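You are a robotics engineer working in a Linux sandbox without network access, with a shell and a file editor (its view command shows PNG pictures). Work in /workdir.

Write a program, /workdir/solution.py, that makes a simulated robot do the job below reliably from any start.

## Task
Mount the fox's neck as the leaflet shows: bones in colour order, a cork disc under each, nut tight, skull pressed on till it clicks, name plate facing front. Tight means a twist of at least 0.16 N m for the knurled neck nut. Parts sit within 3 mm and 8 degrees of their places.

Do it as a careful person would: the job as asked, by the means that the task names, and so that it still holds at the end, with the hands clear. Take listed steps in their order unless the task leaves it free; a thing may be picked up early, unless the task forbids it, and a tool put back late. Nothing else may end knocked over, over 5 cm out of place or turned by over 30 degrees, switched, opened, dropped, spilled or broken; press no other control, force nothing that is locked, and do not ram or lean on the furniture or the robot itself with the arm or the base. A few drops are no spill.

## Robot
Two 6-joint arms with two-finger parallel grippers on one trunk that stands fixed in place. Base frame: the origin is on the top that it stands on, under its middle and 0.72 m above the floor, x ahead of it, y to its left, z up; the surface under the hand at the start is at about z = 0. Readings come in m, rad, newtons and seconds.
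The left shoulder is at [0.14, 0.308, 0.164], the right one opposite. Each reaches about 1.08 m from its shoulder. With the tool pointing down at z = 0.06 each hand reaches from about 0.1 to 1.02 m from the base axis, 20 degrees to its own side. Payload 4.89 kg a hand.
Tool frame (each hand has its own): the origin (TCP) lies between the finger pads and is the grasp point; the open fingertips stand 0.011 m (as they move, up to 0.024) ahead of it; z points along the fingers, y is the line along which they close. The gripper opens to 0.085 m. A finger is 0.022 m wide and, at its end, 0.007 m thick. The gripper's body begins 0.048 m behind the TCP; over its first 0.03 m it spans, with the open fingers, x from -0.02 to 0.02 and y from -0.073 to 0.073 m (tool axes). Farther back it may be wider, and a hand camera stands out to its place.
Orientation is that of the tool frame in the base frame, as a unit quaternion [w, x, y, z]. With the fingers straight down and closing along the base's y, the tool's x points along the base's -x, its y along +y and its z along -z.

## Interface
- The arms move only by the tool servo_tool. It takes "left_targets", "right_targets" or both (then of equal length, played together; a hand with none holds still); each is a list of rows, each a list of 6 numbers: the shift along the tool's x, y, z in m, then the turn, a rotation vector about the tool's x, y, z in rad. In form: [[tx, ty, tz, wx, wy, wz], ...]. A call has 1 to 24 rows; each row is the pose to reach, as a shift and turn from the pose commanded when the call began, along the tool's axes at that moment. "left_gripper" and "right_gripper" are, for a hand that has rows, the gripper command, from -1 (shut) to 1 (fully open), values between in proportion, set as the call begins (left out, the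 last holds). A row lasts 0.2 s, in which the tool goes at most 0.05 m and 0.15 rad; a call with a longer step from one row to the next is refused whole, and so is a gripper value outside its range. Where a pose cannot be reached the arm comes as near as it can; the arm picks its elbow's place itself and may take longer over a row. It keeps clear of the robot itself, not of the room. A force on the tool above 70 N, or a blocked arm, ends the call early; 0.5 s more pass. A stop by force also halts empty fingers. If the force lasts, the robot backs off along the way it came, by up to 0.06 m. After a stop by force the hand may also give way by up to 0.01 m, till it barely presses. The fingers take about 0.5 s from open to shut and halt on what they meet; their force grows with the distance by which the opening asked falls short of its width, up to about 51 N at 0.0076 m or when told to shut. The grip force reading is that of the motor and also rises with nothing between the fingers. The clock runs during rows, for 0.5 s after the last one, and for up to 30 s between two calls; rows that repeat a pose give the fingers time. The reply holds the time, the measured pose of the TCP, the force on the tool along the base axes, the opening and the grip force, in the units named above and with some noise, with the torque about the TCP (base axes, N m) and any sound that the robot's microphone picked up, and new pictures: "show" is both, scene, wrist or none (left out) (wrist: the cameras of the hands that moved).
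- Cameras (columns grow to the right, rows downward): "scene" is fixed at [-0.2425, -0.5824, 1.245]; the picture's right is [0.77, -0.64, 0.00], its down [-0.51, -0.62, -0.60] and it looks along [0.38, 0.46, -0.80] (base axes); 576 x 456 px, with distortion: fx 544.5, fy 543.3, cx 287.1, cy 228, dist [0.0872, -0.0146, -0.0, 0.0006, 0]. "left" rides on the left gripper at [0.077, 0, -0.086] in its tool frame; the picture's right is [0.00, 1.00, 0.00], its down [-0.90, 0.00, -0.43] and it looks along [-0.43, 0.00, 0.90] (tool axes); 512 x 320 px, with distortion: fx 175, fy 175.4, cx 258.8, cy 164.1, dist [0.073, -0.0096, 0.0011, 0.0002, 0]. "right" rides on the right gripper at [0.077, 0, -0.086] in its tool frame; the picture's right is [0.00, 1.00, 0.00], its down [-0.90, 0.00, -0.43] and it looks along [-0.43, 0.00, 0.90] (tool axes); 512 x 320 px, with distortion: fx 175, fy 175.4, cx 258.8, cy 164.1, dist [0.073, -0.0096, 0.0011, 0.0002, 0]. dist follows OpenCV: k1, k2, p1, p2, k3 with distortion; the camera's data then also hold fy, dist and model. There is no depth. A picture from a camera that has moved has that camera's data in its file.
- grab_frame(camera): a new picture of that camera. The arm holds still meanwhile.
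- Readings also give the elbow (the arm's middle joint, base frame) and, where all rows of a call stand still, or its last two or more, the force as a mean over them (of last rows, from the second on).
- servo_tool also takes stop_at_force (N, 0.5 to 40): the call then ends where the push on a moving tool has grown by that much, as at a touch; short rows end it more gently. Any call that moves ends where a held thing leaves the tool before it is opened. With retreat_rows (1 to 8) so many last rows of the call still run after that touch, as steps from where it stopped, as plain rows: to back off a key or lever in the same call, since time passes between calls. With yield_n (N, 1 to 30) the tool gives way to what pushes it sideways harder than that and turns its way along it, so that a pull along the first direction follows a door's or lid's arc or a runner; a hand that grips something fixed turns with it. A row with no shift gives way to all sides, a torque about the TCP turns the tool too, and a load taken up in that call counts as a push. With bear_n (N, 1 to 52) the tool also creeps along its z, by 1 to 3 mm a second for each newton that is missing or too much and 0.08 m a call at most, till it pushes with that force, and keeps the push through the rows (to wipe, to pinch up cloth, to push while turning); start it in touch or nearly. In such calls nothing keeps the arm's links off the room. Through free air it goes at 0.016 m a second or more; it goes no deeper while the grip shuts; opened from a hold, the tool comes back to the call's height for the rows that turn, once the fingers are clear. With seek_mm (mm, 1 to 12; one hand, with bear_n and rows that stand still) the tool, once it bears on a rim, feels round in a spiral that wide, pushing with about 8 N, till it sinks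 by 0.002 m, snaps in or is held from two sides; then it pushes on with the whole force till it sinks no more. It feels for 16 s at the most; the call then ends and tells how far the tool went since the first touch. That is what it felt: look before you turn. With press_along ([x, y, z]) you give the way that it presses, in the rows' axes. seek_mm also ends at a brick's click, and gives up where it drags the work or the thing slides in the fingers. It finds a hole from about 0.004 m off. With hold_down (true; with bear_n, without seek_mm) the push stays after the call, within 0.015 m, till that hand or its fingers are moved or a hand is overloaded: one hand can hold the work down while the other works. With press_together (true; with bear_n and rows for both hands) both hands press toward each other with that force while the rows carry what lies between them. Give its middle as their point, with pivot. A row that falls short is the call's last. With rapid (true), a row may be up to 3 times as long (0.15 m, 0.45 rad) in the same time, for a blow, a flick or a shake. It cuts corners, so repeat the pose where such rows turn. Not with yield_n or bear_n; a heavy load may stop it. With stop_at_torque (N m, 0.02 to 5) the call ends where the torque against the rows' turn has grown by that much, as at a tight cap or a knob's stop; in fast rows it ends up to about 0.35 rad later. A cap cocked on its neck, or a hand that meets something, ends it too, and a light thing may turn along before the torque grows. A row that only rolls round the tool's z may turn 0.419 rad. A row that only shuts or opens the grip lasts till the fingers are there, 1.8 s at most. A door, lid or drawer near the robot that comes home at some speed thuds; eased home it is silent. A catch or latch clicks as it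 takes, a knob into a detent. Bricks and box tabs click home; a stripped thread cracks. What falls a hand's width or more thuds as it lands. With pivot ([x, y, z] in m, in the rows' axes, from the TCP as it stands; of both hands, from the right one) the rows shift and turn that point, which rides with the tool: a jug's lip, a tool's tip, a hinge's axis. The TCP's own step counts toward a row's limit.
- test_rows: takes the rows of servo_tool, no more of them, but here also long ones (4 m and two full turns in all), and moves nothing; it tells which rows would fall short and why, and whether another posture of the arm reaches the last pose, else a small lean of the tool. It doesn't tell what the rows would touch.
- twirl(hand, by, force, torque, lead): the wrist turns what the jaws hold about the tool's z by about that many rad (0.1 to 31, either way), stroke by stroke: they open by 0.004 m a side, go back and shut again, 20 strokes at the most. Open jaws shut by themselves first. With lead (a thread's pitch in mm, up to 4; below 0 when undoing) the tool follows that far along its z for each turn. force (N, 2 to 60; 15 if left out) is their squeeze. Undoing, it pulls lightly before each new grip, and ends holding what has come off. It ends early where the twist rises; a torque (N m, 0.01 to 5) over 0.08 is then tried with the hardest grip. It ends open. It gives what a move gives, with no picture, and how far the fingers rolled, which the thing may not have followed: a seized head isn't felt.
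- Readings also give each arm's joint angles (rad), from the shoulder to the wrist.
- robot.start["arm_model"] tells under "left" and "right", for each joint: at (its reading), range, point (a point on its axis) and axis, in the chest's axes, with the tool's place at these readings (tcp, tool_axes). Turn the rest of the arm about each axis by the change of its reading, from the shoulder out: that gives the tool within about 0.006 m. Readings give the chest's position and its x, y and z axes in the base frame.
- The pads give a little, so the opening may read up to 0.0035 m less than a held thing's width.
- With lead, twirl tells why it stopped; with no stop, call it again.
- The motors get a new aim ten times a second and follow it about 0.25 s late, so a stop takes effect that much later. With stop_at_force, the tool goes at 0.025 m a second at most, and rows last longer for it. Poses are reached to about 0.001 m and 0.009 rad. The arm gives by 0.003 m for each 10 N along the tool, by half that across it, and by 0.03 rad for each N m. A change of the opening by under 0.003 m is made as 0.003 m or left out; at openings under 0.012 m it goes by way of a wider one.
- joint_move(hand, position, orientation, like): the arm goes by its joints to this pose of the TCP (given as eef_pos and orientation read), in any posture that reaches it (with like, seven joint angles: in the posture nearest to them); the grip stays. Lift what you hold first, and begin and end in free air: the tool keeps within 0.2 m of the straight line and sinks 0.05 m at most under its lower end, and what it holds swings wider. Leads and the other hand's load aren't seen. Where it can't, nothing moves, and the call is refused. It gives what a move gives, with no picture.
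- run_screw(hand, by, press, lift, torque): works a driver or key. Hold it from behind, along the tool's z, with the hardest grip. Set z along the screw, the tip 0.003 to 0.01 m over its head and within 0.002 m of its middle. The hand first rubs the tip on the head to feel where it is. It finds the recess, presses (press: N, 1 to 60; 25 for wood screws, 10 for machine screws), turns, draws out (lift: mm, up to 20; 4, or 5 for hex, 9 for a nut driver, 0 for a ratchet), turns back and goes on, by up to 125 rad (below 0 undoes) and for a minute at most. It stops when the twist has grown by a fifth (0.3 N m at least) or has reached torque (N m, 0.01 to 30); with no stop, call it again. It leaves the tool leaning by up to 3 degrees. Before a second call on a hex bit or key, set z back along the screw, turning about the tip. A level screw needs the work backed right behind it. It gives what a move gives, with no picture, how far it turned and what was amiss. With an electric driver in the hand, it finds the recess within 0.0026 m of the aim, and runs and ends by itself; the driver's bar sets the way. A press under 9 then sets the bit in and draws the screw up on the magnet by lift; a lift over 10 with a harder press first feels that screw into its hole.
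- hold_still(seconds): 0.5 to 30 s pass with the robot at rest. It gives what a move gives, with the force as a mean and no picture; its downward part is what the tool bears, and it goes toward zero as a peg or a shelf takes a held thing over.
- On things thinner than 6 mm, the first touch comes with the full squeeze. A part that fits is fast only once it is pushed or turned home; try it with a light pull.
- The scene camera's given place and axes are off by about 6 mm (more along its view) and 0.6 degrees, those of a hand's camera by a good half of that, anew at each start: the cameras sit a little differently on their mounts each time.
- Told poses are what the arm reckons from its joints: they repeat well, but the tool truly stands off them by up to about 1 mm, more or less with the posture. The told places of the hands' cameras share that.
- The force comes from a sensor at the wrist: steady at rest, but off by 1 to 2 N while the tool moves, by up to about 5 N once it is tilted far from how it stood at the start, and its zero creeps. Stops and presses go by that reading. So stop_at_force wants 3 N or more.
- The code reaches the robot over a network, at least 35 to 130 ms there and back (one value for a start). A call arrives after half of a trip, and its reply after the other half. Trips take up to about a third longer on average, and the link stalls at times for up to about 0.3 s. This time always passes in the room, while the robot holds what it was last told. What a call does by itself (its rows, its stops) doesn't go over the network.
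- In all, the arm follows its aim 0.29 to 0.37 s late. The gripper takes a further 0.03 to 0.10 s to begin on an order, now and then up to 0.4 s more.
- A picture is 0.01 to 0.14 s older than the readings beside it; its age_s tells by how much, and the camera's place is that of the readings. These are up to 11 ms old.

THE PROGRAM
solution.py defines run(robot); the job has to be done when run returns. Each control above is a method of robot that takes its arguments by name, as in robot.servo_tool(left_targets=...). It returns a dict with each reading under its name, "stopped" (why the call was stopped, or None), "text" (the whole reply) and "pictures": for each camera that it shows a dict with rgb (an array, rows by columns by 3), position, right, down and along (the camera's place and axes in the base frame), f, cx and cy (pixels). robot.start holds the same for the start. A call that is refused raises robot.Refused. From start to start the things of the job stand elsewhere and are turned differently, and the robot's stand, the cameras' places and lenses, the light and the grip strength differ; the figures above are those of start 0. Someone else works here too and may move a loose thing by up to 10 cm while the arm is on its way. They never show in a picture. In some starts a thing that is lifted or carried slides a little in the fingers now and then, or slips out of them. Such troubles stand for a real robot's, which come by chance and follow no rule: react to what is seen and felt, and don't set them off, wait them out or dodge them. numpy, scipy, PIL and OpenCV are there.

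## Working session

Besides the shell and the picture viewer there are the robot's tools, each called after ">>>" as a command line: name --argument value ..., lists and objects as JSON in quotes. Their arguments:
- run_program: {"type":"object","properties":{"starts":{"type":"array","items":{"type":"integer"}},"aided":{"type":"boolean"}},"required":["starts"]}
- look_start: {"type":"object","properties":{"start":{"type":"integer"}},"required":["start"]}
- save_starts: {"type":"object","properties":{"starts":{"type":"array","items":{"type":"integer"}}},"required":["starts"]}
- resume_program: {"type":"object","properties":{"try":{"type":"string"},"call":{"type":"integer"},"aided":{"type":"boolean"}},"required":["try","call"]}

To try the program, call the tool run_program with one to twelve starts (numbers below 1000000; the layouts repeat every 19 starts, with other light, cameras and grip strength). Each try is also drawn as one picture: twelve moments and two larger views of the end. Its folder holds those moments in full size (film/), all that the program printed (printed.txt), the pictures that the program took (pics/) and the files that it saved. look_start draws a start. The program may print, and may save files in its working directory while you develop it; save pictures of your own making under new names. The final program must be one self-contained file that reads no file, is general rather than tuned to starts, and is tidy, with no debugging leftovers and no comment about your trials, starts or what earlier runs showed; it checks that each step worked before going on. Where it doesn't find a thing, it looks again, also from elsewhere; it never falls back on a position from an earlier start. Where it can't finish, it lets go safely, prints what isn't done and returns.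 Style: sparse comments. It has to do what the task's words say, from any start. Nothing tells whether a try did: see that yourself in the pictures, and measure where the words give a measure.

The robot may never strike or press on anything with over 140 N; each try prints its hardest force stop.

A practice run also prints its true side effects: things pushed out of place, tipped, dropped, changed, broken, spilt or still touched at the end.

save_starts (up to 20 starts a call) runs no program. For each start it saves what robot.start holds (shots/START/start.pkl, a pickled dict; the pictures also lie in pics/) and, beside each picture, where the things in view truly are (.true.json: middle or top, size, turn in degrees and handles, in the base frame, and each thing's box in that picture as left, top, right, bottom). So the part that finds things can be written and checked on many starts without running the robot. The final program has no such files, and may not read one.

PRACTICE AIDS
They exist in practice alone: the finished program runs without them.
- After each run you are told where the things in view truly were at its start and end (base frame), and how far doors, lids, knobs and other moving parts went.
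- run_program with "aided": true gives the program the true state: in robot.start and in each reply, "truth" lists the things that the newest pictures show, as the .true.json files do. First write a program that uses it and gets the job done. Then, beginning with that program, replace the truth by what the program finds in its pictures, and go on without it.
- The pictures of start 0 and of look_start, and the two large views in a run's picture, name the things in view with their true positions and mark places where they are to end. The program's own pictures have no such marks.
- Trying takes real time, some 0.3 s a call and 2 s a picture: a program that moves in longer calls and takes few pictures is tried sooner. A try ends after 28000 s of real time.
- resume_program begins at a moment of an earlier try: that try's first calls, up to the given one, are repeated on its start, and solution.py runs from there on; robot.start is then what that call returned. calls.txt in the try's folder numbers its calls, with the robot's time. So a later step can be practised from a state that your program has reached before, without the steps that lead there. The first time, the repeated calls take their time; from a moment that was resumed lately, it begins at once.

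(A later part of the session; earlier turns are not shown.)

```bash
cd /workdir && cat src/c_view.py src/d_sight.py
```

```text
# Pictures and the fitting of shapes to them.

class View:
    """One picture of a hand camera, with the tool's pose and opening at that moment."""

    def __init__(self, picture, tool, width):
        u, _, v = np.linalg.svd(np.array([picture['right'], picture['down'], picture['along']], float).T)
        self.told = pose(picture['position'], u @ v)
        self.f = np.array([picture['f'], picture.get('fy', picture['f'])])
        self.c = np.array([picture['cx'], picture['cy']])
        self.dist = np.array(picture.get('dist', np.zeros(5)), float)
        self.raw = np.asarray(picture['rgb'], np.float32) / 255
        self.tool, self.width = tool, width
        self.correct(np.eye(4), np.full(3, 0.4))

    def correct(self, mount, board_colour, scene=None):
        """Applies the camera's offset on its mount, and takes the board's colour for grey."""
        self.T = self.told @ mount
        self.free = 1 - cv2.dilate(self.silhouette(self.tool, hand_solids(self.width)), np.ones((5, 5), np.uint8))
        self.level = float(np.mean(board_colour))
        self.rgb = (self.raw * self.level / board_colour).astype(np.float32)
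        if scene and scene.plinth is not None:
            self.rgb /= self.local_tint(scene)
        self.warmth = self.rgb[..., 0] - self.rgb[..., 2]
        soft = cv2.GaussianBlur(self.rgb, (0, 0), 0.6)
        self.hue = np.angle(chroma(soft))
        self.saturation = 1 - (soft.min(2) + 0.01) / (soft.max(2) + 0.01)
        return self

    def local_tint(self, scene):
        """The light's colour across the picture, from the bare parts of the board."""
        uv = np.indices(self.free.shape)[::-1, 2::4, 2::4].transpose(1, 2, 0)
        bare = (self.free[2::4, 2::4] * covers(scene.board, BOARD_HALF - 0.012, self.at_height(uv, BOARD_TOP))
                * ~covers(scene.plinth, PLINTH_HALF + 0.02, self.at_height(uv, scene.plinth[2, 3])))
        shade = np.log(cv2.resize(self.rgb, bare.shape[::-1], interpolation=cv2.INTER_AREA) + 0.01)
        shade -= shade.mean(2, keepdims=True)
        tint, blur = 0, 0.04 * self.f[0] / self.T[2, 3] / 4
        for tolerance in (0.25, 0.12):
            weight = bare / (1 + (norm(shade - tint) / tolerance) ** 4)
            tint = cv2.GaussianBlur(shade * weight[..., None], (0, 0), blur)
            tint /= cv2.GaussianBlur(weight, (0, 0), blur)[..., None] + 0.03
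        return np.exp(cv2.resize(tint, self.free.shape[::-1]))

    def project(self, points):
        q = put(inv(self.T), points)
        depth = np.maximum(q[..., 2], 1e-3)
        x, y = q[..., 0] / depth, q[..., 1] / depth
        k1, k2, p1, p2, k3 = self.dist
        r2 = np.minimum(x * x + y * y, 4.0)
        g = 1 + r2 * (k1 + r2 * (k2 + r2 * k3))
        return np.stack([x * g + 2 * p1 * x * y + p2 * (r2 + 2 * x * x),
                         y * g + p1 * (r2 + 2 * y * y) + 2 * p2 * x * y], -1) * self.f + self.c

    def shows(self, uv, margin=4):
        """Which pixels lie in the picture and are not hidden by the hand."""
        h, w = self.raw.shape[:2]
        ok = ((uv >= margin) & (uv <= np.array([w - 1, h - 1]) - margin)).all(-1)
        u, v = np.round(uv[ok]).astype(int).T
        ok[ok] = self.free[v, u] > 0
        return ok

    def at_height(self, uv, z):
        """The points at a height that pixels show."""
        ray = np.insert((uv - self.c) / self.f, 2, 1, -1)
        for _ in range(6):
            ray[..., :2] += (uv - self.project(put(self.T, ray))) / self.f / (0.85 + 0.15 * norm(ray)[..., None] ** 2)
        way = ray @ self.T[:3, :3].T
        return self.T[:3, 3] + way * (z - self.T[2, 3]) / np.minimum(way[..., 2:], -0.01)

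    def silhouette(self, T, solids, corner=(0, 0), shape=None):
        mask = np.zeros(shape or self.raw.shape[:2], np.uint8)
        for solid in solids:
            uv = self.project(put(T, solid)) - corner
            cv2.fillConvexPoly(mask, np.round(uv[hull(uv)] * 16).astype(np.int32), 1, shift=4)
        return mask


def sample(image, uv, how=cv2.INTER_LINEAR):
    uv = np.asarray(uv, np.float32)
    return cv2.remap(image.astype(np.float32, copy=False), uv[..., 0], uv[..., 1], how, borderMode=cv2.BORDER_CONSTANT)


def hull(uv):
    return cv2.convexHull(np.asarray(uv, np.float32), returnPoints=False).ravel()


def within(polygon, uv, margin=0.0):
    """Which points lie in a convex polygon (in the order that hull gives), grown by margin."""
    d = np.roll(polygon, -1, 0) - polygon
    n = np.c_[d[:, 1], -d[:, 0]] / np.maximum(norm(d), 1e-9)[:, None]
    return (uv @ n.T - (polygon * n).sum(1) < margin).all(1)


def outline(view, T, solids):
    """Points along the outline of a union of convex solids, and its direction at each."""
    pixels = [view.project(put(T, solid)) for solid in solids]
    orders = [hull(uv) for uv in pixels]
    points, ways = [], []
    for i, (solid, uv, order) in enumerate(zip(solids, pixels, orders)):
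        lengths = norm(uv[np.roll(order, -1)] - uv[order])
        ends = np.r_[0, np.cumsum(lengths)]
        s = np.arange(0.75, min(ends[-1], 3000), 1.5)
        k = np.searchsorted(ends, s, 'right') - 1
        way = (solid[np.roll(order, -1)] - solid[order])[k]
        point = solid[order][k] + way * ((s - ends[k]) / lengths[k])[:, None]
        at = view.project(put(T, point))
        keep = view.shows(at)
        for j in set(range(len(solids))) - {i}:
            keep &= ~within(pixels[j][orders[j]], at, 1.0)
        points.append(point[keep])
        ways.append(way[keep])
    return np.concatenate(points), np.concatenate(ways)


def edge_set(view, image, lines, placed, x, weight=1.0):
    """Input for fit: lines on a thing whose pose under the parameters x is placed(x)."""
    points, ways = lines
    uv = view.project(put(placed(x), points))
    d = view.project(put(placed(x), points + 0.01 * ways)) - uv
    normal = np.c_[d[:, 1], -d[:, 0]] / np.maximum(norm(d), 1e-9)[:, None]
    return image, uv, normal, weight, lambda y: view.project(put(placed(y), points))


def seek_edges(image, uv, normal, reach):
    """Along each normal, the offset at which the image falls most steeply, and by how much."""
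    s = np.arange(-reach - 1.5, reach + 1.6, 0.5)
    profile = sample(image, uv[:, None] + normal[:, None] * s[:, None], cv2.INTER_CUBIC)
    fall, s = profile[:, :-3] - profile[:, 3:], s[:-3] + 0.75
    k = 1 + np.argmax((fall * np.exp(-0.5 * (s / reach) ** 2))[:, 1:-1], 1)
    a, b, c = (fall[np.arange(len(k)), k + i] for i in (-1, 0, 1))
    offset = s[k] + 0.5 * np.clip(0.5 * (c - a) / np.maximum(2 * b - a - c, 1e-6), -1, 1)
    return offset, np.maximum(b, 0)


def fit(edges, spread, reaches, start=None):
    """Robust fit of parameters to image edges.

    edges(x) lists the edge sets; spread is each parameter's prior deviation from zero.
    Returns the parameters and the share of the points that lie on an edge.
    """
    spread = np.array(spread, float)
    x = np.zeros(len(spread)) if start is None else np.array(start, float)
    free = np.flatnonzero(spread)
    share = 0.0
    for reach in reaches:
        J, r, w = [], [], []
        for image, uv, normal, weight, project in edges(x):
            if len(uv) < 3:
                continue
            offset, strength = seek_edges(image, uv, normal, reach)
            steps = [project(x + 1e-3 * spread * (np.arange(len(x)) == i)) - uv for i in free]
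            J.append(np.array([(step * normal).sum(1) / 1e-3 for step in steps]).T)
            r.append(offset)
            w.append(weight * np.minimum(strength / max(np.percentile(strength, 70), 0.02), 1) ** 2)
        if not r:
            return x, 0.0
        J, r, w = np.concatenate(J), np.concatenate(r), np.concatenate(w)
        d = np.zeros(len(free))
        for scale in (reach, reach / 2, reach / 3, reach / 4):
            k = w / (1 + ((r - J @ d) / max(scale, 0.4)) ** 2) ** 2
            d = np.linalg.solve((J.T * k) @ J + np.eye(len(free)), (J.T * k) @ r - x[free] / spread[free])
        x[free] += d * spread[free]
        share = np.mean((np.abs(r - J @ d) < 0.8) & (w > 0.1 * w.max()))
    return x, share



# Finding things.

SEARCH_STEP = 0.002


def grid(frame, half, z, step=SEARCH_STEP):
    x, y = (np.arange(-h, h + step / 2, step) for h in half)
    return put(frame, np.stack(np.meshgrid(x, y, [z - frame[2, 3]], indexing='ij'), -1)[:, :, 0])


def find_board(views):
    """The board's pose, from its wooden rim."""
    step, size = 0.004, np.array([0.55, 0.75])
    points = grid(flat(0.4, 0, 0), size, BOARD_TOP, step)
    ridge = np.zeros(points.shape[:2], np.float32)
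    for view in views:
        warm = sample(view.warmth * view.free, view.project(points))
        ridge = np.maximum(ridge, np.clip(cv2.morphologyEx(warm, cv2.MORPH_TOPHAT, np.ones((7, 7))) / 0.1, 0, 1))
    ridge = cv2.GaussianBlur(ridge, (0, 0), 1)
    best = (0, None)
    for yaw in np.radians(np.arange(-30, 30.1, 1)):
        corners = put(flat(0, 0, 0, yaw), oblong(*(BOARD_HALF - 0.005), 0))[:, 1::-1] / step
        half = np.ceil(corners.max(0)).astype(int) + 1
        rim = np.zeros(2 * half[::-1] + 1, np.float32)
        cv2.polylines(rim, [np.round(corners + half).astype(np.int32)], True, 1.0)
        _, score, _, (j, i) = cv2.minMaxLoc(cv2.matchTemplate(ridge, rim / rim.sum(), cv2.TM_CCORR))
        if score > best[0]:
            best = score, flat(*points[i + half[1], j + half[0]], yaw)
    return best[1] if best[0] > 0.35 else None


def board_colour(views, board):
    points = grid(board, BOARD_HALF - 0.02, BOARD_TOP, 0.005)
    pixels = np.concatenate([sample(v.raw, v.project(points))[v.shows(v.project(points))] for v in views])
    grey = pixels.mean(1) + 1e-3
    return np.median(pixels / grey[:, None], 0) * np.median(grey)


def colour_at(views, points):
    pixels = [sample(v.rgb, v.project(points)[None])[0][v.shows(v.project(points))] for v in views]
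    return np.median(np.concatenate([np.ones((1, 3)), *pixels]), 0) + 1e-4


def stencil(view, part, T, corner, shape):
    """Masks of a part's surface and of a band around it, in a window of the picture."""
    inside = view.silhouette(T, part.solids, corner, shape)
    band = cv2.dilate(inside, np.ones((7, 7), np.uint8)) - inside
    if part.hole:
        inside &= 1 - view.silhouette(T, [ring(0.6 * part.hole, part.height * (T[2, 2] > 0), 8)], corner, shape)
    return inside, band


def in_sight(view, part, T):
    return view.shows(view.project(put(T, part.points[::3]))).mean()


def match(view, part, T):
    """How well a part at a pose explains the picture, up to about 1."""
    inside, band = (mask & view.free > 0 for mask in stencil(view, part, T, (0, 0), None))
    if not inside.any() or not band.any():
        return 0.0
    likeness = part.likeness(view)
    return part.colour_fit(np.median(view.rgb[inside], 0) + 1e-4) * (likeness[inside].mean() - likeness[band].mean())


def refine(views, part, T, spread, reaches=(3, 2, 1.5, 1.5)):
    """The pose near T at which a part's outline fits best, and how sure that sighting is."""
    images, frame = [part.contrast(view) for view in views], level_frame(T, part.grip)

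    def placed(x):
        return nudged(frame, x) @ inv(frame) @ T

    def edges(x):
        return [edge_set(v, image, outline(v, placed(x), part.solids), placed, x) for v, image in zip(views, images)]

    x, share = fit(edges, spread, reaches)
    return placed(x), np.sqrt(share * np.clip(np.mean([match(view, part, placed(x)) for view in views] or 0), 0, 1))


def slide(views, part, T, reaches=(3, 2, 1.5, 1.5)):
    """Like refine, for a part that keeps its height and lean."""
    return refine(views, part, T, [0.003, 0.003, 0, 0, 0, 0.12 if part.period or abs(T[2, 2]) < 0.99 else 0], reaches)


def best_turn(view, part, likeness, centre):
    """The flat pose near a point at which a part's silhouette covers most of its colour."""
    middle = UP * part.points[:, 2].mean()
    uv = view.project(centre + middle)
    sweep = view.project(centre + drum((part.radius, part.points[:, 2].min()), (part.radius, part.height)))
    size = int(np.abs(sweep - uv).max()) + 4
    slack = size * (3 if part.period == 0 else 5) // 10
    if size > 200:
        return 0, None
    window = cv2.getRectSubPix(np.pad(likeness, 1).astype(np.float32), (2 * (size + slack) + 1,) * 2, tuple(uv + 1))
    best = (-1, None)
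    for yaw in np.arange(0, part.period or 0.1, np.pi / 15):
        inside, band = stencil(view, part, flat(*centre, yaw), uv - size, (2 * size + 1,) * 2)
        kernel = (inside / max(inside.sum(), 1) - band / max(band.sum(), 1)).astype(np.float32)
        _, score, _, spot = cv2.minMaxLoc(cv2.matchTemplate(window, kernel, cv2.TM_CCORR))
        if score > best[0]:
            best = score, flat(*(view.at_height(uv + spot - slack, (centre + middle)[2]) - middle), yaw)
    return best


def search(view, part, places, allowed, count):
    """Flat poses on a grid of places at which the part is seen, with their scores."""
    likeness = part.likeness(view) * view.free
    core = max(np.ptp(part.solids[0], axis=0)[:2].min() / SEARCH_STEP, 8)
    plan = sample(likeness, view.project(places + UP * part.points[:, 2].mean()))
    heat = (cv2.GaussianBlur(plan, (0, 0), core / 3.5) - 0.7 * cv2.GaussianBlur(plan, (0, 0), core)) * allowed
    found = []
    for _ in range(count):
        _, top, _, (j, i) = cv2.minMaxLoc(heat)
        if top < 0.15:
            break
        cv2.circle(heat, (j, i), int(1.3 * core), 0, -1)
        score, T = best_turn(view, part, likeness, places[i, j])
        if score > 0.2 and norm(T[:3, 3] - places[i, j]) > 0.006:
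            score, T = best_turn(view, part, likeness, T[:3, 3])
        if score < 0.2 or any(gap(T, other)[0] < 0.005 for _, other in found):
            continue
        T, score = slide([view], part, T)
        found.append((score * min(1, 1.5 * in_sight(view, part, T)), T))
    return found


def best_first(found):
    return sorted(found, key=lambda f: -f[0])


def locate(views, part, places, count, allowed=True):
    """Like search, best first, and each sighting is weighed by all the views that ought to show it."""
    sightings = [search(view, part, places, allowed, count) for view in views]
    weighed = []
    for score, T in itertools.chain(*sightings):
        votes = [max([0] + [s for s, U in seen if gap(T, U)[0] < 0.012])
                 for view, seen in zip(views, sightings) if in_sight(view, part, T) > 0.9]
        weighed.append((0.6 * score + 0.4 * np.mean(votes or [0]), T))
    found = []
    for score, T in best_first(weighed):
        if all(gap(T, U)[0] > 0.018 for _, U in found):
            found.append((score, T))
    return found


def slot_in_front(views, plinth):
    """The plinth's pose, turned so that the brass frame of its slot is at the front."""
    def brass(T):
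        return sum(view.warmth[view.silhouette(T, [SLOT_FRAME]) > 0].sum() for view in views)

    return max(plinth, plinth @ flat(0, 0, 0, np.pi), key=brass)


def label_seen(views, T):
    """How clearly the name plate at a pose shows its label: from -1 to 1, and 0 if it faces away."""
    total, area = 0.0, 30.0
    for view in views:
        if put(inv(T), view.T[:3, 3])[1] > 0.02:
            mask = view.silhouette(T, [LABEL]) & view.free > 0
            total, area = total + (2 * PLATE.label(view)[mask] - 1).sum(), area + mask.sum()
    return total / area


def plate_way_round(views, T, likely):
    """Of the poses that give the plate the same outline, the one that fits its label and a likely pose."""
    middle = UP * PLATE.height / 2
    twins = [T @ pose(middle, np.diag(signs)) @ pose(-middle) for signs in ((1, 1, 1), (-1, -1, 1), (1, -1, -1), (-1, 1, -1))]
    note('label', np.array([100 * label_seen(views, U) for U in twins]))  #dbg
    return max(twins, key=lambda U: label_seen(views, U) - 0.05 * gap(U, likely)[1])


def finger_lines():
    """The sharp edges of the fully open pads, in the tool's frame."""
    points, ways = [], []
    for side in (1, -1):
        for a, b, count in [((8, 42.6, 10.7), (-8, 42.6, 10.7), 12), ((-10.2, 42.6, 5), (-10.2, 42.6, -24), 30),
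                            ((-10.2, 43.6, -26.3), (-10.2, 46.1, -26.3), 4)]:
            a, b = np.array([a, b]) * [MM, side * MM, MM]
            points.append(np.linspace(a, b, count))
            ways.append(np.tile((a - b) * side, (count, 1)))
    return np.concatenate(points), np.concatenate(ways)


def through(view, mount, T):
    """The pose at which T would appear if the camera sat on its mount with another offset."""
    return view.T @ inv(view.told @ nudged(np.eye(4), mount)) @ T


def rough_mount(views):
    """The camera's shift on its mount, from where the open fingers appear."""
    def fall(shift):
        _, uv, normal, _, _ = edge_set(views[0], None, finger_lines(),
                                       lambda x: through(views[0], x, views[0].tool), shift)
        both = np.array([uv - 1.5 * normal, uv + 1.5 * normal])
        return sum(np.clip(np.diff(sample(grey, both), axis=0), -0.1, 0.15).sum() for grey in greys)

    greys = [view.rgb.mean(2) for view in views]
    across, along = np.arange(-6, 6.1, 1.5) * MM, np.arange(-10, 10.1, 2.5) * MM
    return max((np.r_[shift, 0, 0, 0] for shift in itertools.product(across, across, along)), key=fall)


def plinth_edges(view, placed, x, rod=False):
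    def edges(image, solid):
        return edge_set(view, image, outline(view, placed(x), [solid]), placed, x)

    sets = [edges(view.warmth, SLOT_FRAME), edges(-view.warmth, SLOT_MOUTH)]
    if rod:
        points, ways = outline(view, placed(x), [block(0.0035, 0.0035, 0.12, SQUARE_LENGTH, ROD_FOOT[:2])])
        upright = np.abs(ways[:, 2]) > 0.01
        sets.append(edge_set(view, -view.rgb.mean(2), (points[upright], ways[upright]), placed, x, 0.5))
    return sets


def calibrate(views, close_views, mount, plinth):
    """Fits the camera's offset to the fingers, and with it the plinth to its slot and rod."""
    def edges(x, rod):
        sets = []
        for view in views + close_views:
            sets.append(edge_set(view, -view.rgb.mean(2), finger_lines(),
                                 lambda y, v=view: through(v, y[:6], v.tool), x, 0.5))
            if plinth is not None:
                sets += plinth_edges(view, lambda y, v=view: through(v, y[:6], nudged(plinth, y[6:])), x,
                                     rod and view in close_views)
        return sets

    spread = [0.004, 0.004, 0.005, 0.006, 0.006, 0.006, 0.005, 0.005, 0.0005, 0, 0, 0.03]
    x, _ = fit(lambda x: edges(x, False), spread, (3, 3, 2, 2), np.r_[mount, np.zeros(6)])
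    x, share = fit(lambda x: edges(x, True), spread, (4, 3, 2, 1.5, 1.5), x)
    return x[:6], None if plinth is None else nudged(plinth, x[6:]), share


def sight_slot(views, plinth):
    """The plinth's pose as these views show it at the slot."""
    def placed(x):
        return nudged(plinth, x, SLOT_FLOOR)

    x, share = fit(lambda x: [edges for view in views for edges in plinth_edges(view, placed, x)],
                   [0.002, 0.002, 0, 0, 0, 0.01], (3, 2, 1.5, 1.5))
    return placed(x), share
```

```bash
cd /workdir && cat src/g_scene.py src/h_grasp.py src/i_cell.py
```

```text
# What is where.

SURE = 0.55
TRUNK = [(np.eye(4), [block(0.09, 0.05, 0, 0.14, (-0.02, 0))]),
         (pose((0, 0, 0.11), rot((0, -0.23, 0))), [block(0.035, 0.035, 0, 1.0)])]
SEARCHED = BOARD_HALF + 0.1
UNSEEN_THINGS = [block(0.2, 0.6, 0, 0.24, (0.56, 0)), block(0.3, 0.09, 0, 0.24, (0.45, 0))]
# The leaflet leans back from the board's far edge.
LEAFLET = pose((BOARD_HALF[0] + 0.01, 0, -BOARD_TOP), rot((0, 0.62, 0))), block(0.05, 0.6, 0, 0.335, (0.05, 0))
STEPS = [COLLAR, PLATE] + [part for neck_bone in BONES for part in (DISC, neck_bone)] + [NUT, SKULL]


class Thing:
    """A part at a pose. sure is how well it was seen; at 0 it has to be looked at from all sides."""

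    def __init__(self, part, T, sure=1.0):
        self.part, self.T, self.sure = part, T, sure

    @property
    def middle(self):
        return put(self.T, self.part.core.mean(0))

    @property
    def upright(self):
        return lean_of(self.T) < (0.3 if self.part is SKULL else 0.05)


class Scene:
    def __init__(self):
        self.board = self.plinth = None
        self.loose, self.stands, self.mounted, self.misses = [], [], [], []

    def seat(self, part):
        """Where the next part belongs, in the plinth's frame."""
        if part is PLATE:
            return flat(*SLOT_FLOOR, np.pi / 2)
        if part is SKULL:
            return flat(*ROD_FOOT[:2], ROD_LENGTH - SOCKET_DEPTH, np.pi / 2)
        return flat(*ROD_FOOT[:2], sum(t.part.height for t in self.mounted if t.part is not PLATE), -np.pi / 2)

    def mount(self, part):
        self.mounted.append(Thing(part, self.seat(part)))

    def from_rod(self, T):
        return norm((T[:3, 3] - put(self.plinth, ROD_FOOT))[:2])

    def note_slip(self, part, T):
        """Notes where to look first for a part that slipped; it may have fallen into its place."""
        seat = self.plinth @ self.seat(part)
        if norm((T - seat)[:2, 3]) > 0.015:
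            self.loose.append(Thing(part, moved(T, UP * (self.floor(T[:3, 3]) - put(T, part.points)[:, 2].min())), 0))
        elif part is SKULL:
            self.loose.append(Thing(part, seat @ pose(R=rot((0, 0.15, 0))), 0))
        else:
            self.mount(part)

    def shapes(self, without=()):
        """The things that stand on the board and the plinth, other than the stands."""
        shapes = [(t.T, t.part.solids) for t in self.loose if t not in without]
        shapes += [(self.plinth @ t.T, t.part.solids) for t in self.mounted]
        return shapes + [(self.plinth, [block(0.0035, 0.0035, 0, ROD_LENGTH, ROD_FOOT[:2])])]

    def fixtures(self):
        return TRUNK + [(self.board @ LEAFLET[0], [LEAFLET[1]])]

    def obstacles(self, without=()):
        if self.plinth is None:
            return Boxes(TRUNK + [(np.eye(4), UNSEEN_THINGS)])
        # The plinth is taken a little low, so that the fingers may work on its top.
        plinth = moved(self.plinth, -UP * 0.003), PLINTH.solids
        overlooked = [(t.T, t.part.solids) for t in self.misses if self.missing(t.part)]
        return Boxes(self.fixtures() + [plinth] + [(t.T, STANDS[t.part][1]) for t in self.stands]
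                     + self.shapes(without) + overlooked)

    def stand_under(self, part, T):
        reach = 0.04 if part is SKULL else 0.008
        return next((t for t in self.stands if t.part is part and lean_of(T) < 0.2
                     and norm((t.T - T)[:2, 3]) < reach and abs(t.T[2, 3] - T[2, 3]) < 0.003), None)

    def floor(self, points):
        return np.select([covers(self.plinth, PLINTH_HALF, points), covers(self.board, BOARD_HALF, points)],
                         [BOARD_TOP + PLINTH_HEIGHT, BOARD_TOP])

    def of_kind(self, part):
        return [t for t in self.loose if t.part is part]

    def missing(self, part):
        return STEPS.count(part) - sum(t.part is part for t in self.loose + self.mounted)

    def taken(self, part, T):
        """Whether another thing is known to be where a part was sighted."""
        return (Boxes(self.shapes()[:-1] + self.fixtures()).reach(Thing(part, T).middle) < 0.001
                or any(norm((t.T - T)[:2, 3]) < 0.018 for t in self.of_kind(part)))

    def doubt(self, part, T):
        """What speaks against a sighting: the times that the part was sought there in vain."""
        return 0.12 * sum(t.part is part and norm(t.middle - Thing(part, T).middle) < 0.015 for t in self.misses)

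    def add(self, part, T, sure):
        if self.missing(part) and not self.taken(part, T):
            note('found', part.name, T[:3, 3] * 1e3, 'yaw %.0f lean %.0f sure %.2f' % (np.degrees(yaw_of(T)), np.degrees(lean_of(T)), sure))  #dbg
            self.loose.append(Thing(part, T, sure))
            return True
        return False

    def find_stands(self, views):
        """Finds the things that wait on stands, and so the stands."""
        for part in (SKULL, PLATE, DISC):
            if any(t.part is part for t in self.stands + self.loose + self.mounted):
                continue
            places = grid(self.board, BOARD_HALF, BOARD_TOP + STANDS[part][0])
            found = locate(views, PLATE_TOP if part is PLATE else part, places, 30 if part is DISC else 16)
            if part is PLATE:
                found = best_first((score + max(match(view, HOLDER, T) for view in views) - 0.15,
                                    T @ flat(0, 0, 0, np.pi * (T[:3, 0] @ self.plinth[:3, 1] < 0))) for score, T in found)
            note('stand', part.name, [round(float(f[0]), 2) for f in found[:10]])  #dbg
            for score, T in found:
                if score > SURE and self.add(part, T, score):
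                    self.stands.append(Thing(part, T))

    def sightings(self, views, part, rests, region, half):
        """Poses in a region at which a part is seen to rest on something, with their scores, best first."""
        found, count = [], 3 if max(half) < 0.1 else 6 if part.period else 24
        for z in (BOARD_TOP + PLINTH_HEIGHT, BOARD_TOP, 0):
            places = grid(region, half, z)
            allowed = np.abs(self.floor(places) - z) < MM
            for rest in rests if allowed.any() else []:
                found += [(score, T @ rest) for score, T in locate(views, part.lying(rest), places, count, allowed)]
        if part in STANDS:
            places = grid(region, half, BOARD_TOP + STANDS[part][0])
            found += [(score + 0.05, T) for score, T in locate(views, PLATE_TOP if part is PLATE else part, places, count)
                      if self.stand_under(part, T)]
        if part in BONES:
            places = grid(self.plinth @ pose(ROD_FOOT), (0.03, 0.03), self.plinth[2, 3] + SQUARE_LENGTH)
            found += [(score, T) for score, T in locate(views, part, places, 1) if self.from_rod(T) < 0.005]
        return best_first((score - self.doubt(part, T), T) for score, T in found if not self.taken(part, T))

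    def recheck(self, views, reach=np.inf):
        """Measures the loose things near the cameras anew, and notes those that have changed."""
        for thing in [t for t in self.loose if not (t.part is PLATE and t.upright)]:
            fits = [slide([v], thing.part, thing.T, (5, 3, 2, 1.5)) for v in views
                    if norm((v.T - thing.T)[:2, 3]) < reach and in_sight(v, thing.part, thing.T) > 0.85]
            if not fits:
                continue
            T, score = max(fits, key=lambda f: f[1])
            if score < 0.5: note('doubt', thing.part.name, thing.T[:3, 3] * 1e3, '%.2f' % score)  #dbg
            if score < 0.2:
                self.loose.remove(thing)
            elif score < (0.65 if thing.upright else 0.45) * thing.sure:
                thing.sure = 0
            else:
                thing.T = T

    def find_missing(self, views, trusted=False):
        """Adds the missing parts that the views clearly show."""
        for part in dict.fromkeys(STEPS):
            if self.missing(part) and part is not PLATE:
                for score, T in self.sightings(views, part, part.rests[:1], self.board, SEARCHED):
                    if score > SURE + 0.05:
                        self.add(part, T, score * trusted)

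    def leads(self, views, part):
        """What may be a missing part, lying any way up; the likeliest first."""
        stands = Boxes([(t.T, STANDS[t.part][1]) for t in self.stands] + [(self.plinth, [SLOT_FRAME])])
        found = self.sightings(views, part, part.rests[:2], self.board, SEARCHED)
        found = best_first((score - 0.15 * (stands.reach(Thing(part, T).middle) < 0.004), T)
                           for score, T in found if score > 0.25 and covers(self.board, SEARCHED, T[:3, 3]))
        note('leads', [(round(float(s), 2), T[:3, 3] * 1e3) for s, T in found[:5]])  #dbg
        return [Thing(part, T, 0) for _, T in found]

    def identify(self, views, thing):
        """Finds out how a thing lies, or notes that it is not there."""
        part = thing.part
        self.loose = [t for t in self.loose if t is not thing]
        guesses = [T for _, T in self.sightings(views, part, part.rests, flat(*thing.middle), (0.05, 0.05))[:8]]
        guesses += [thing.T] * bool(thing.middle[2] > 0.08)
        shapes = [PLATE_TOP if part is PLATE and self.stand_under(part, T) else part for T in guesses]
        fits = [slide(views, shape, T, (5, 3, 2, 1.5))[::-1] for shape, T in zip(shapes, guesses)]
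        if not any(score > 0.75 for score, _ in fits):
            askew = [refine(views, part, T, [0.006] * 3 + [0.3] * 3, (9, 7, 5, 4, 3, 2, 1.5)) for T in guesses]
            fits += [(score - 0.06, T) for T, score in askew
                     if put(T, part.points)[:, 2].min() > self.floor(put(T, part.points)).min() - 0.003]
        note('identify', part.name, [(round(float(s), 2), int(np.degrees(lean_of(T)))) for s, T in fits])  #dbg
        for score, T in best_first((score - self.doubt(part, T), T) for score, T in fits):
            if score > 0.42 and self.add(part, plate_way_round(views, T, thing.T) if part is PLATE else T, score):
                return
        self.misses.append(thing)
        self.find_missing(views)

    def sight_last(self, views):
        """The part that was mounted last, as the views show it near its place, or None."""
        part, seat = self.mounted[-1].part, self.plinth @ self.mounted[-1].T
        if part is DISC:
            under = next(t.part for t in self.mounted[-2::-1] if t.part is not PLATE)
            colour = colour_at(views, put(seat, drum((0.0075, DISC.height), (0.0105, DISC.height))))
            note('cork %.2f %.2f' % (DISC.colour_fit(colour), under.colour_fit(colour)))  #dbg
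            if DISC.colour_fit(colour) > max(under.colour_fit(colour), 0.5):
                return Thing(part, seat)
        spread = [0.001, 0.001, 0.004 if part is NUT else 0.001, 0, 0, 0.1 * bool(part.period)]
        T, score = refine(views, PLATE_TOP if part is PLATE else part, seat, spread, (6, 4, 3, 2, 1.5))
        note('sight', part.name, len(views), (T - seat)[:3, 3] * 1e3, np.degrees(rotvec((inv(seat) @ T)[:3, :3])), '%.2f' % score)  #dbg
        if score < 0.25:
            return None
        return Thing(part, plate_way_round(views, T, seat) if part is PLATE else T, score)


# Ways to hold a thing and to lay it down.

TILT = 0.87  # The lean at which the hand and its camera pass beside the rod.
HOVER = 0.06


class Grasp:
    """The tool's pose in a part's frame, and how wide the part is between the pads."""

    def __init__(self, part, T, width):
        self.T, self.width = T, width
        self.opening = min(width + (0.026 if part is SKULL or width < 0.01 else 0.01), OPEN)


def mounting_grasp(part, turn, tilt, lowest=-np.inf):
    """With no turn, the wrist is toward the part's -x."""
    R = hand_axes(np.pi + turn, tilt)
    finger_end = np.array([-0.011 if tilt else 0, 0, fingertip(part.width)])
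    return Grasp(part, pose(np.r_[part.grip[:2], max(part.low, lowest)] - R @ finger_end, R), part.width)


def loose_grasps(thing, floor):
    """Grasps that close along a level line, for a thing that lies any way up."""
    part, core = thing.part, put(thing.T, thing.part.core)
    yaws = []
    for axis in thing.T[:3, part.axes].T:
        if abs(axis[2]) < 0.95:
            yaws += [np.arctan2(axis[1], axis[0]), np.arctan2(-axis[1], -axis[0])]
        elif not part.period:
            yaws += list(np.radians(range(0, 360, 30)))
    for inset, tilt, yaw in itertools.product((0.007, 0.003), (0, 0.45, -0.3, 0.8, -0.6, 1.05), yaws):
        R = hand_axes(yaw, tilt)
        across = core @ R[:, 1]
        pinched = (core[across > across.max() - MM].mean(0) + core[across < across.min() + MM].mean(0)) / 2
        lowest_corner = np.array([-0.011 * np.sign(tilt), 0, fingertip(np.ptp(across))])
        T = pose(pinched, R) @ pose(np.array([-np.sign(tilt), 0, 1]) * inset - lowest_corner)
        lift = max(floor - put(T, lowest_corner)[2], 0)
        if lift < 0.0025:
            yield Grasp(part, inv(thing.T) @ moved(T, UP * lift), np.ptp(across))
    if part in BONES and thing.upright:
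        # The body stands out above the wings, and above those of its neighbours.
        for yaw in (0, np.pi):
            yield Grasp(part, pose((-0.003, 0, 0.0128 + fingertip(0.021)), hand_axes(yaw, 0)), 0.021)


def ways_down(part, in_hand, opening):
    """Poses over the ground from which a held part may be let go, with their faults; the most upright first."""
    leans = itertools.product(np.radians(range(-60, 61, 15)), np.radians(range(-60, 61, 30)))
    balls, ways = carried(inv(in_hand), hand_balls(opening)), []
    for R in [np.eye(3)] + [hand_axes(0, tilt) @ rot((roll, 0, 0)) @ in_hand[:3, :3] for tilt, roll in leans]:
        hand = carried(part.resting(R), balls)
        drop = max(0, (hand[:, 3] + 0.008 * (hand[:, 3] > 0.01) - hand[:, 2]).max())
        if drop < 0.015:
            ways.append((lean_of(R) + 10 * drop, moved(part.resting(R), UP * drop)))
    return sorted(ways, key=lambda way: way[0])


# Looking about with both arms.

# Camera places (x, y, z, tilt) from which an arm looks the table over; y is toward its own side.
LOOKOUTS = [(0.39, 0.25, 0.39, 0.3), (0.39, 0.08, 0.44, 0.3), (0.24, 0.12, 0.42, 0.15), (0.47, 0.36, 0.42, 0.5)]


class Cell:
    def __init__(self, robot):
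        self.robot, self.reply = robot, robot.start
        self.scene, self.clicked = Scene(), False
        self.arms = self.left, self.right = Arm(self, 'left'), Arm(self, 'right')

    def nearer_first(self, point):
        return self.arms if point[1] > 0 else self.arms[::-1]

    def rod_yaw(self, arm):
        """The hand's yaw for work at the rod, in the plinth's frame."""
        return 1.0 if arm is self.left else np.pi / 2

    def park(self, arm):
        x, y, yaw = (0.27, 0.49, 0.0) if arm is self.left else (0.35, -0.36, 1.2)
        goal = pose((x, y, 0.3), hand_axes(yaw, TILT))
        if gap(arm.pose, goal)[0] > 0.02:
            arm.travel(goal)

    def make_way(self, arm):
        self.park(self.left if arm is self.right else self.right)

    def survey(self, arm, lookouts):
        views = []
        for x, y, z, tilt in lookouts:
            if arm.try_travel(camera_at((x, y if arm is self.left else -y, z), 0, tilt), OPEN):
                views.append(arm.look())
        return views

    def look_round(self, spot):
        """Close pictures of a spot from several sides."""
        views = []
        for arm in self.nearer_first(spot):
            self.make_way(arm)
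            for yaw in (-2.1, 0, 2.1):
                places = (pose(spot, hand_axes(yaw, tilt)) @ pose(-UP * distance)
                          for distance in (0.08, 0.13, 0.19, 0.26) for tilt in (-0.3, 0, TILT, 0.4))
                if any(arm.try_travel(place, OPEN) for place in places):
                    views.append(arm.look())
            if len(views) > 1:
                break
        return views

    def prepare(self):
        """Finds the board, the plinth and the parts, and calibrates both cameras."""
        for arm in self.arms:
            if self.scene.plinth is None:
                arm.move(moved(arm.aim, UP * max(0.33 - arm.aim[2, 3], 0)), opening=OPEN)
            else:
                self.park(arm)
        views = {self.left: [], self.right: []}
        for lookouts in (LOOKOUTS[1::-1], LOOKOUTS[2:]):
            views[self.right] += self.survey(self.right, lookouts)
            views[self.left] += self.survey(self.left, lookouts)
            if self.find_furniture(views):
                break
            self.park(self.left)
        else:
            raise Trouble('the board and the plinth were not found')
        every = [arm.corrected(view) for arm in self.arms for view in views[arm]]
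        untouched = not self.scene.stands
        self.scene.recheck(every)
        self.scene.find_stands(every)
        self.scene.find_missing(every, untouched)
        for arm in (self.right, self.left):
            self.make_way(arm)
            self.sight_rod(arm, views[arm])

    def find_furniture(self, views):
        every = views[self.left] + views[self.right]
        board = find_board(every)
        if board is None or not all(views.values()):
            return False
        self.scene.board = board
        for arm in self.arms:
            arm.board_colour = board_colour(views[arm], board)
            arm.mount = calibrate(views[arm], [], rough_mount(views[arm]), None)[0]
            for view in views[arm]:
                arm.corrected(view)
        found = locate(every, PLINTH, grid(board, BOARD_HALF, BOARD_TOP + PLINTH_HEIGHT), 3)
        note('board', board[:3, 3] * 1e3, 'plinth', [(round(float(s), 2), T[:2, 3] * 1e3) for s, T in found])  #dbg
        if not found or found[0][0] < SURE - 0.1:
            return False
        self.scene.plinth = slot_in_front(every, found[0][1])
        return True

    def sight_rod(self, arm, far_views):
        """Measures the rod from close by, in the posture in which the arm works at it."""
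        rod = self.scene.plinth @ flat(*ROD_FOOT, self.rod_yaw(arm))
        views = []
        for place in [(0.085, 0.035, 0.277), (0.085, -0.07, 0.277), (0.06, -0.01, 0.31)]:
            arm.travel(rod @ camera_at(place, 0, TILT), OPEN)
            views.append(arm.look())
        mount, plinth, share = calibrate(far_views, views, arm.mount, self.scene.plinth)
        note('calibrated', arm.side, mount * 1e3, put(plinth, ROD_FOOT) * 1e3, '%.2f' % share)  #dbg
        if share < 0.4:
            raise Trouble('the rod could not be measured')
        arm.mount, arm.plinth, self.scene.plinth = mount, plinth, plinth

    def examine(self, thing):
        self.scene.identify(self.look_round(thing.middle), thing)

    def hunt(self, part):
        """Looks the table over for a missing part, and takes a close look at what might be it."""
        for lookouts in (LOOKOUTS[:2], LOOKOUTS[2:]):
            views = []
            for arm in self.arms:
                self.make_way(arm)
                views += self.survey(arm, lookouts)
            self.scene.recheck(views)
            self.scene.find_stands(views)
            self.scene.find_missing(views)
            for lead in [] if self.scene.of_kind(part) else self.scene.leads(views, part)[:3]:
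                self.examine(lead)
                if self.scene.of_kind(part):
                    break
            if self.scene.of_kind(part):
                return
        raise Trouble(f'the {part.name} was not found')

    def whereabouts(self, part):
        """A loose part of this kind that has been seen well; those on their stands come first."""
        for _ in range(6):
            if not self.scene.of_kind(part):
                self.hunt(part)
            thing = max(self.scene.of_kind(part),
                        key=lambda t: (bool(self.scene.stand_under(part, t.T)), t.T[0, 3] + 0.3 * t.T[1, 3]))
            if thing.sure:
                return thing
            self.examine(thing)
        raise Trouble(f'the {part.name} could not be made out')
```

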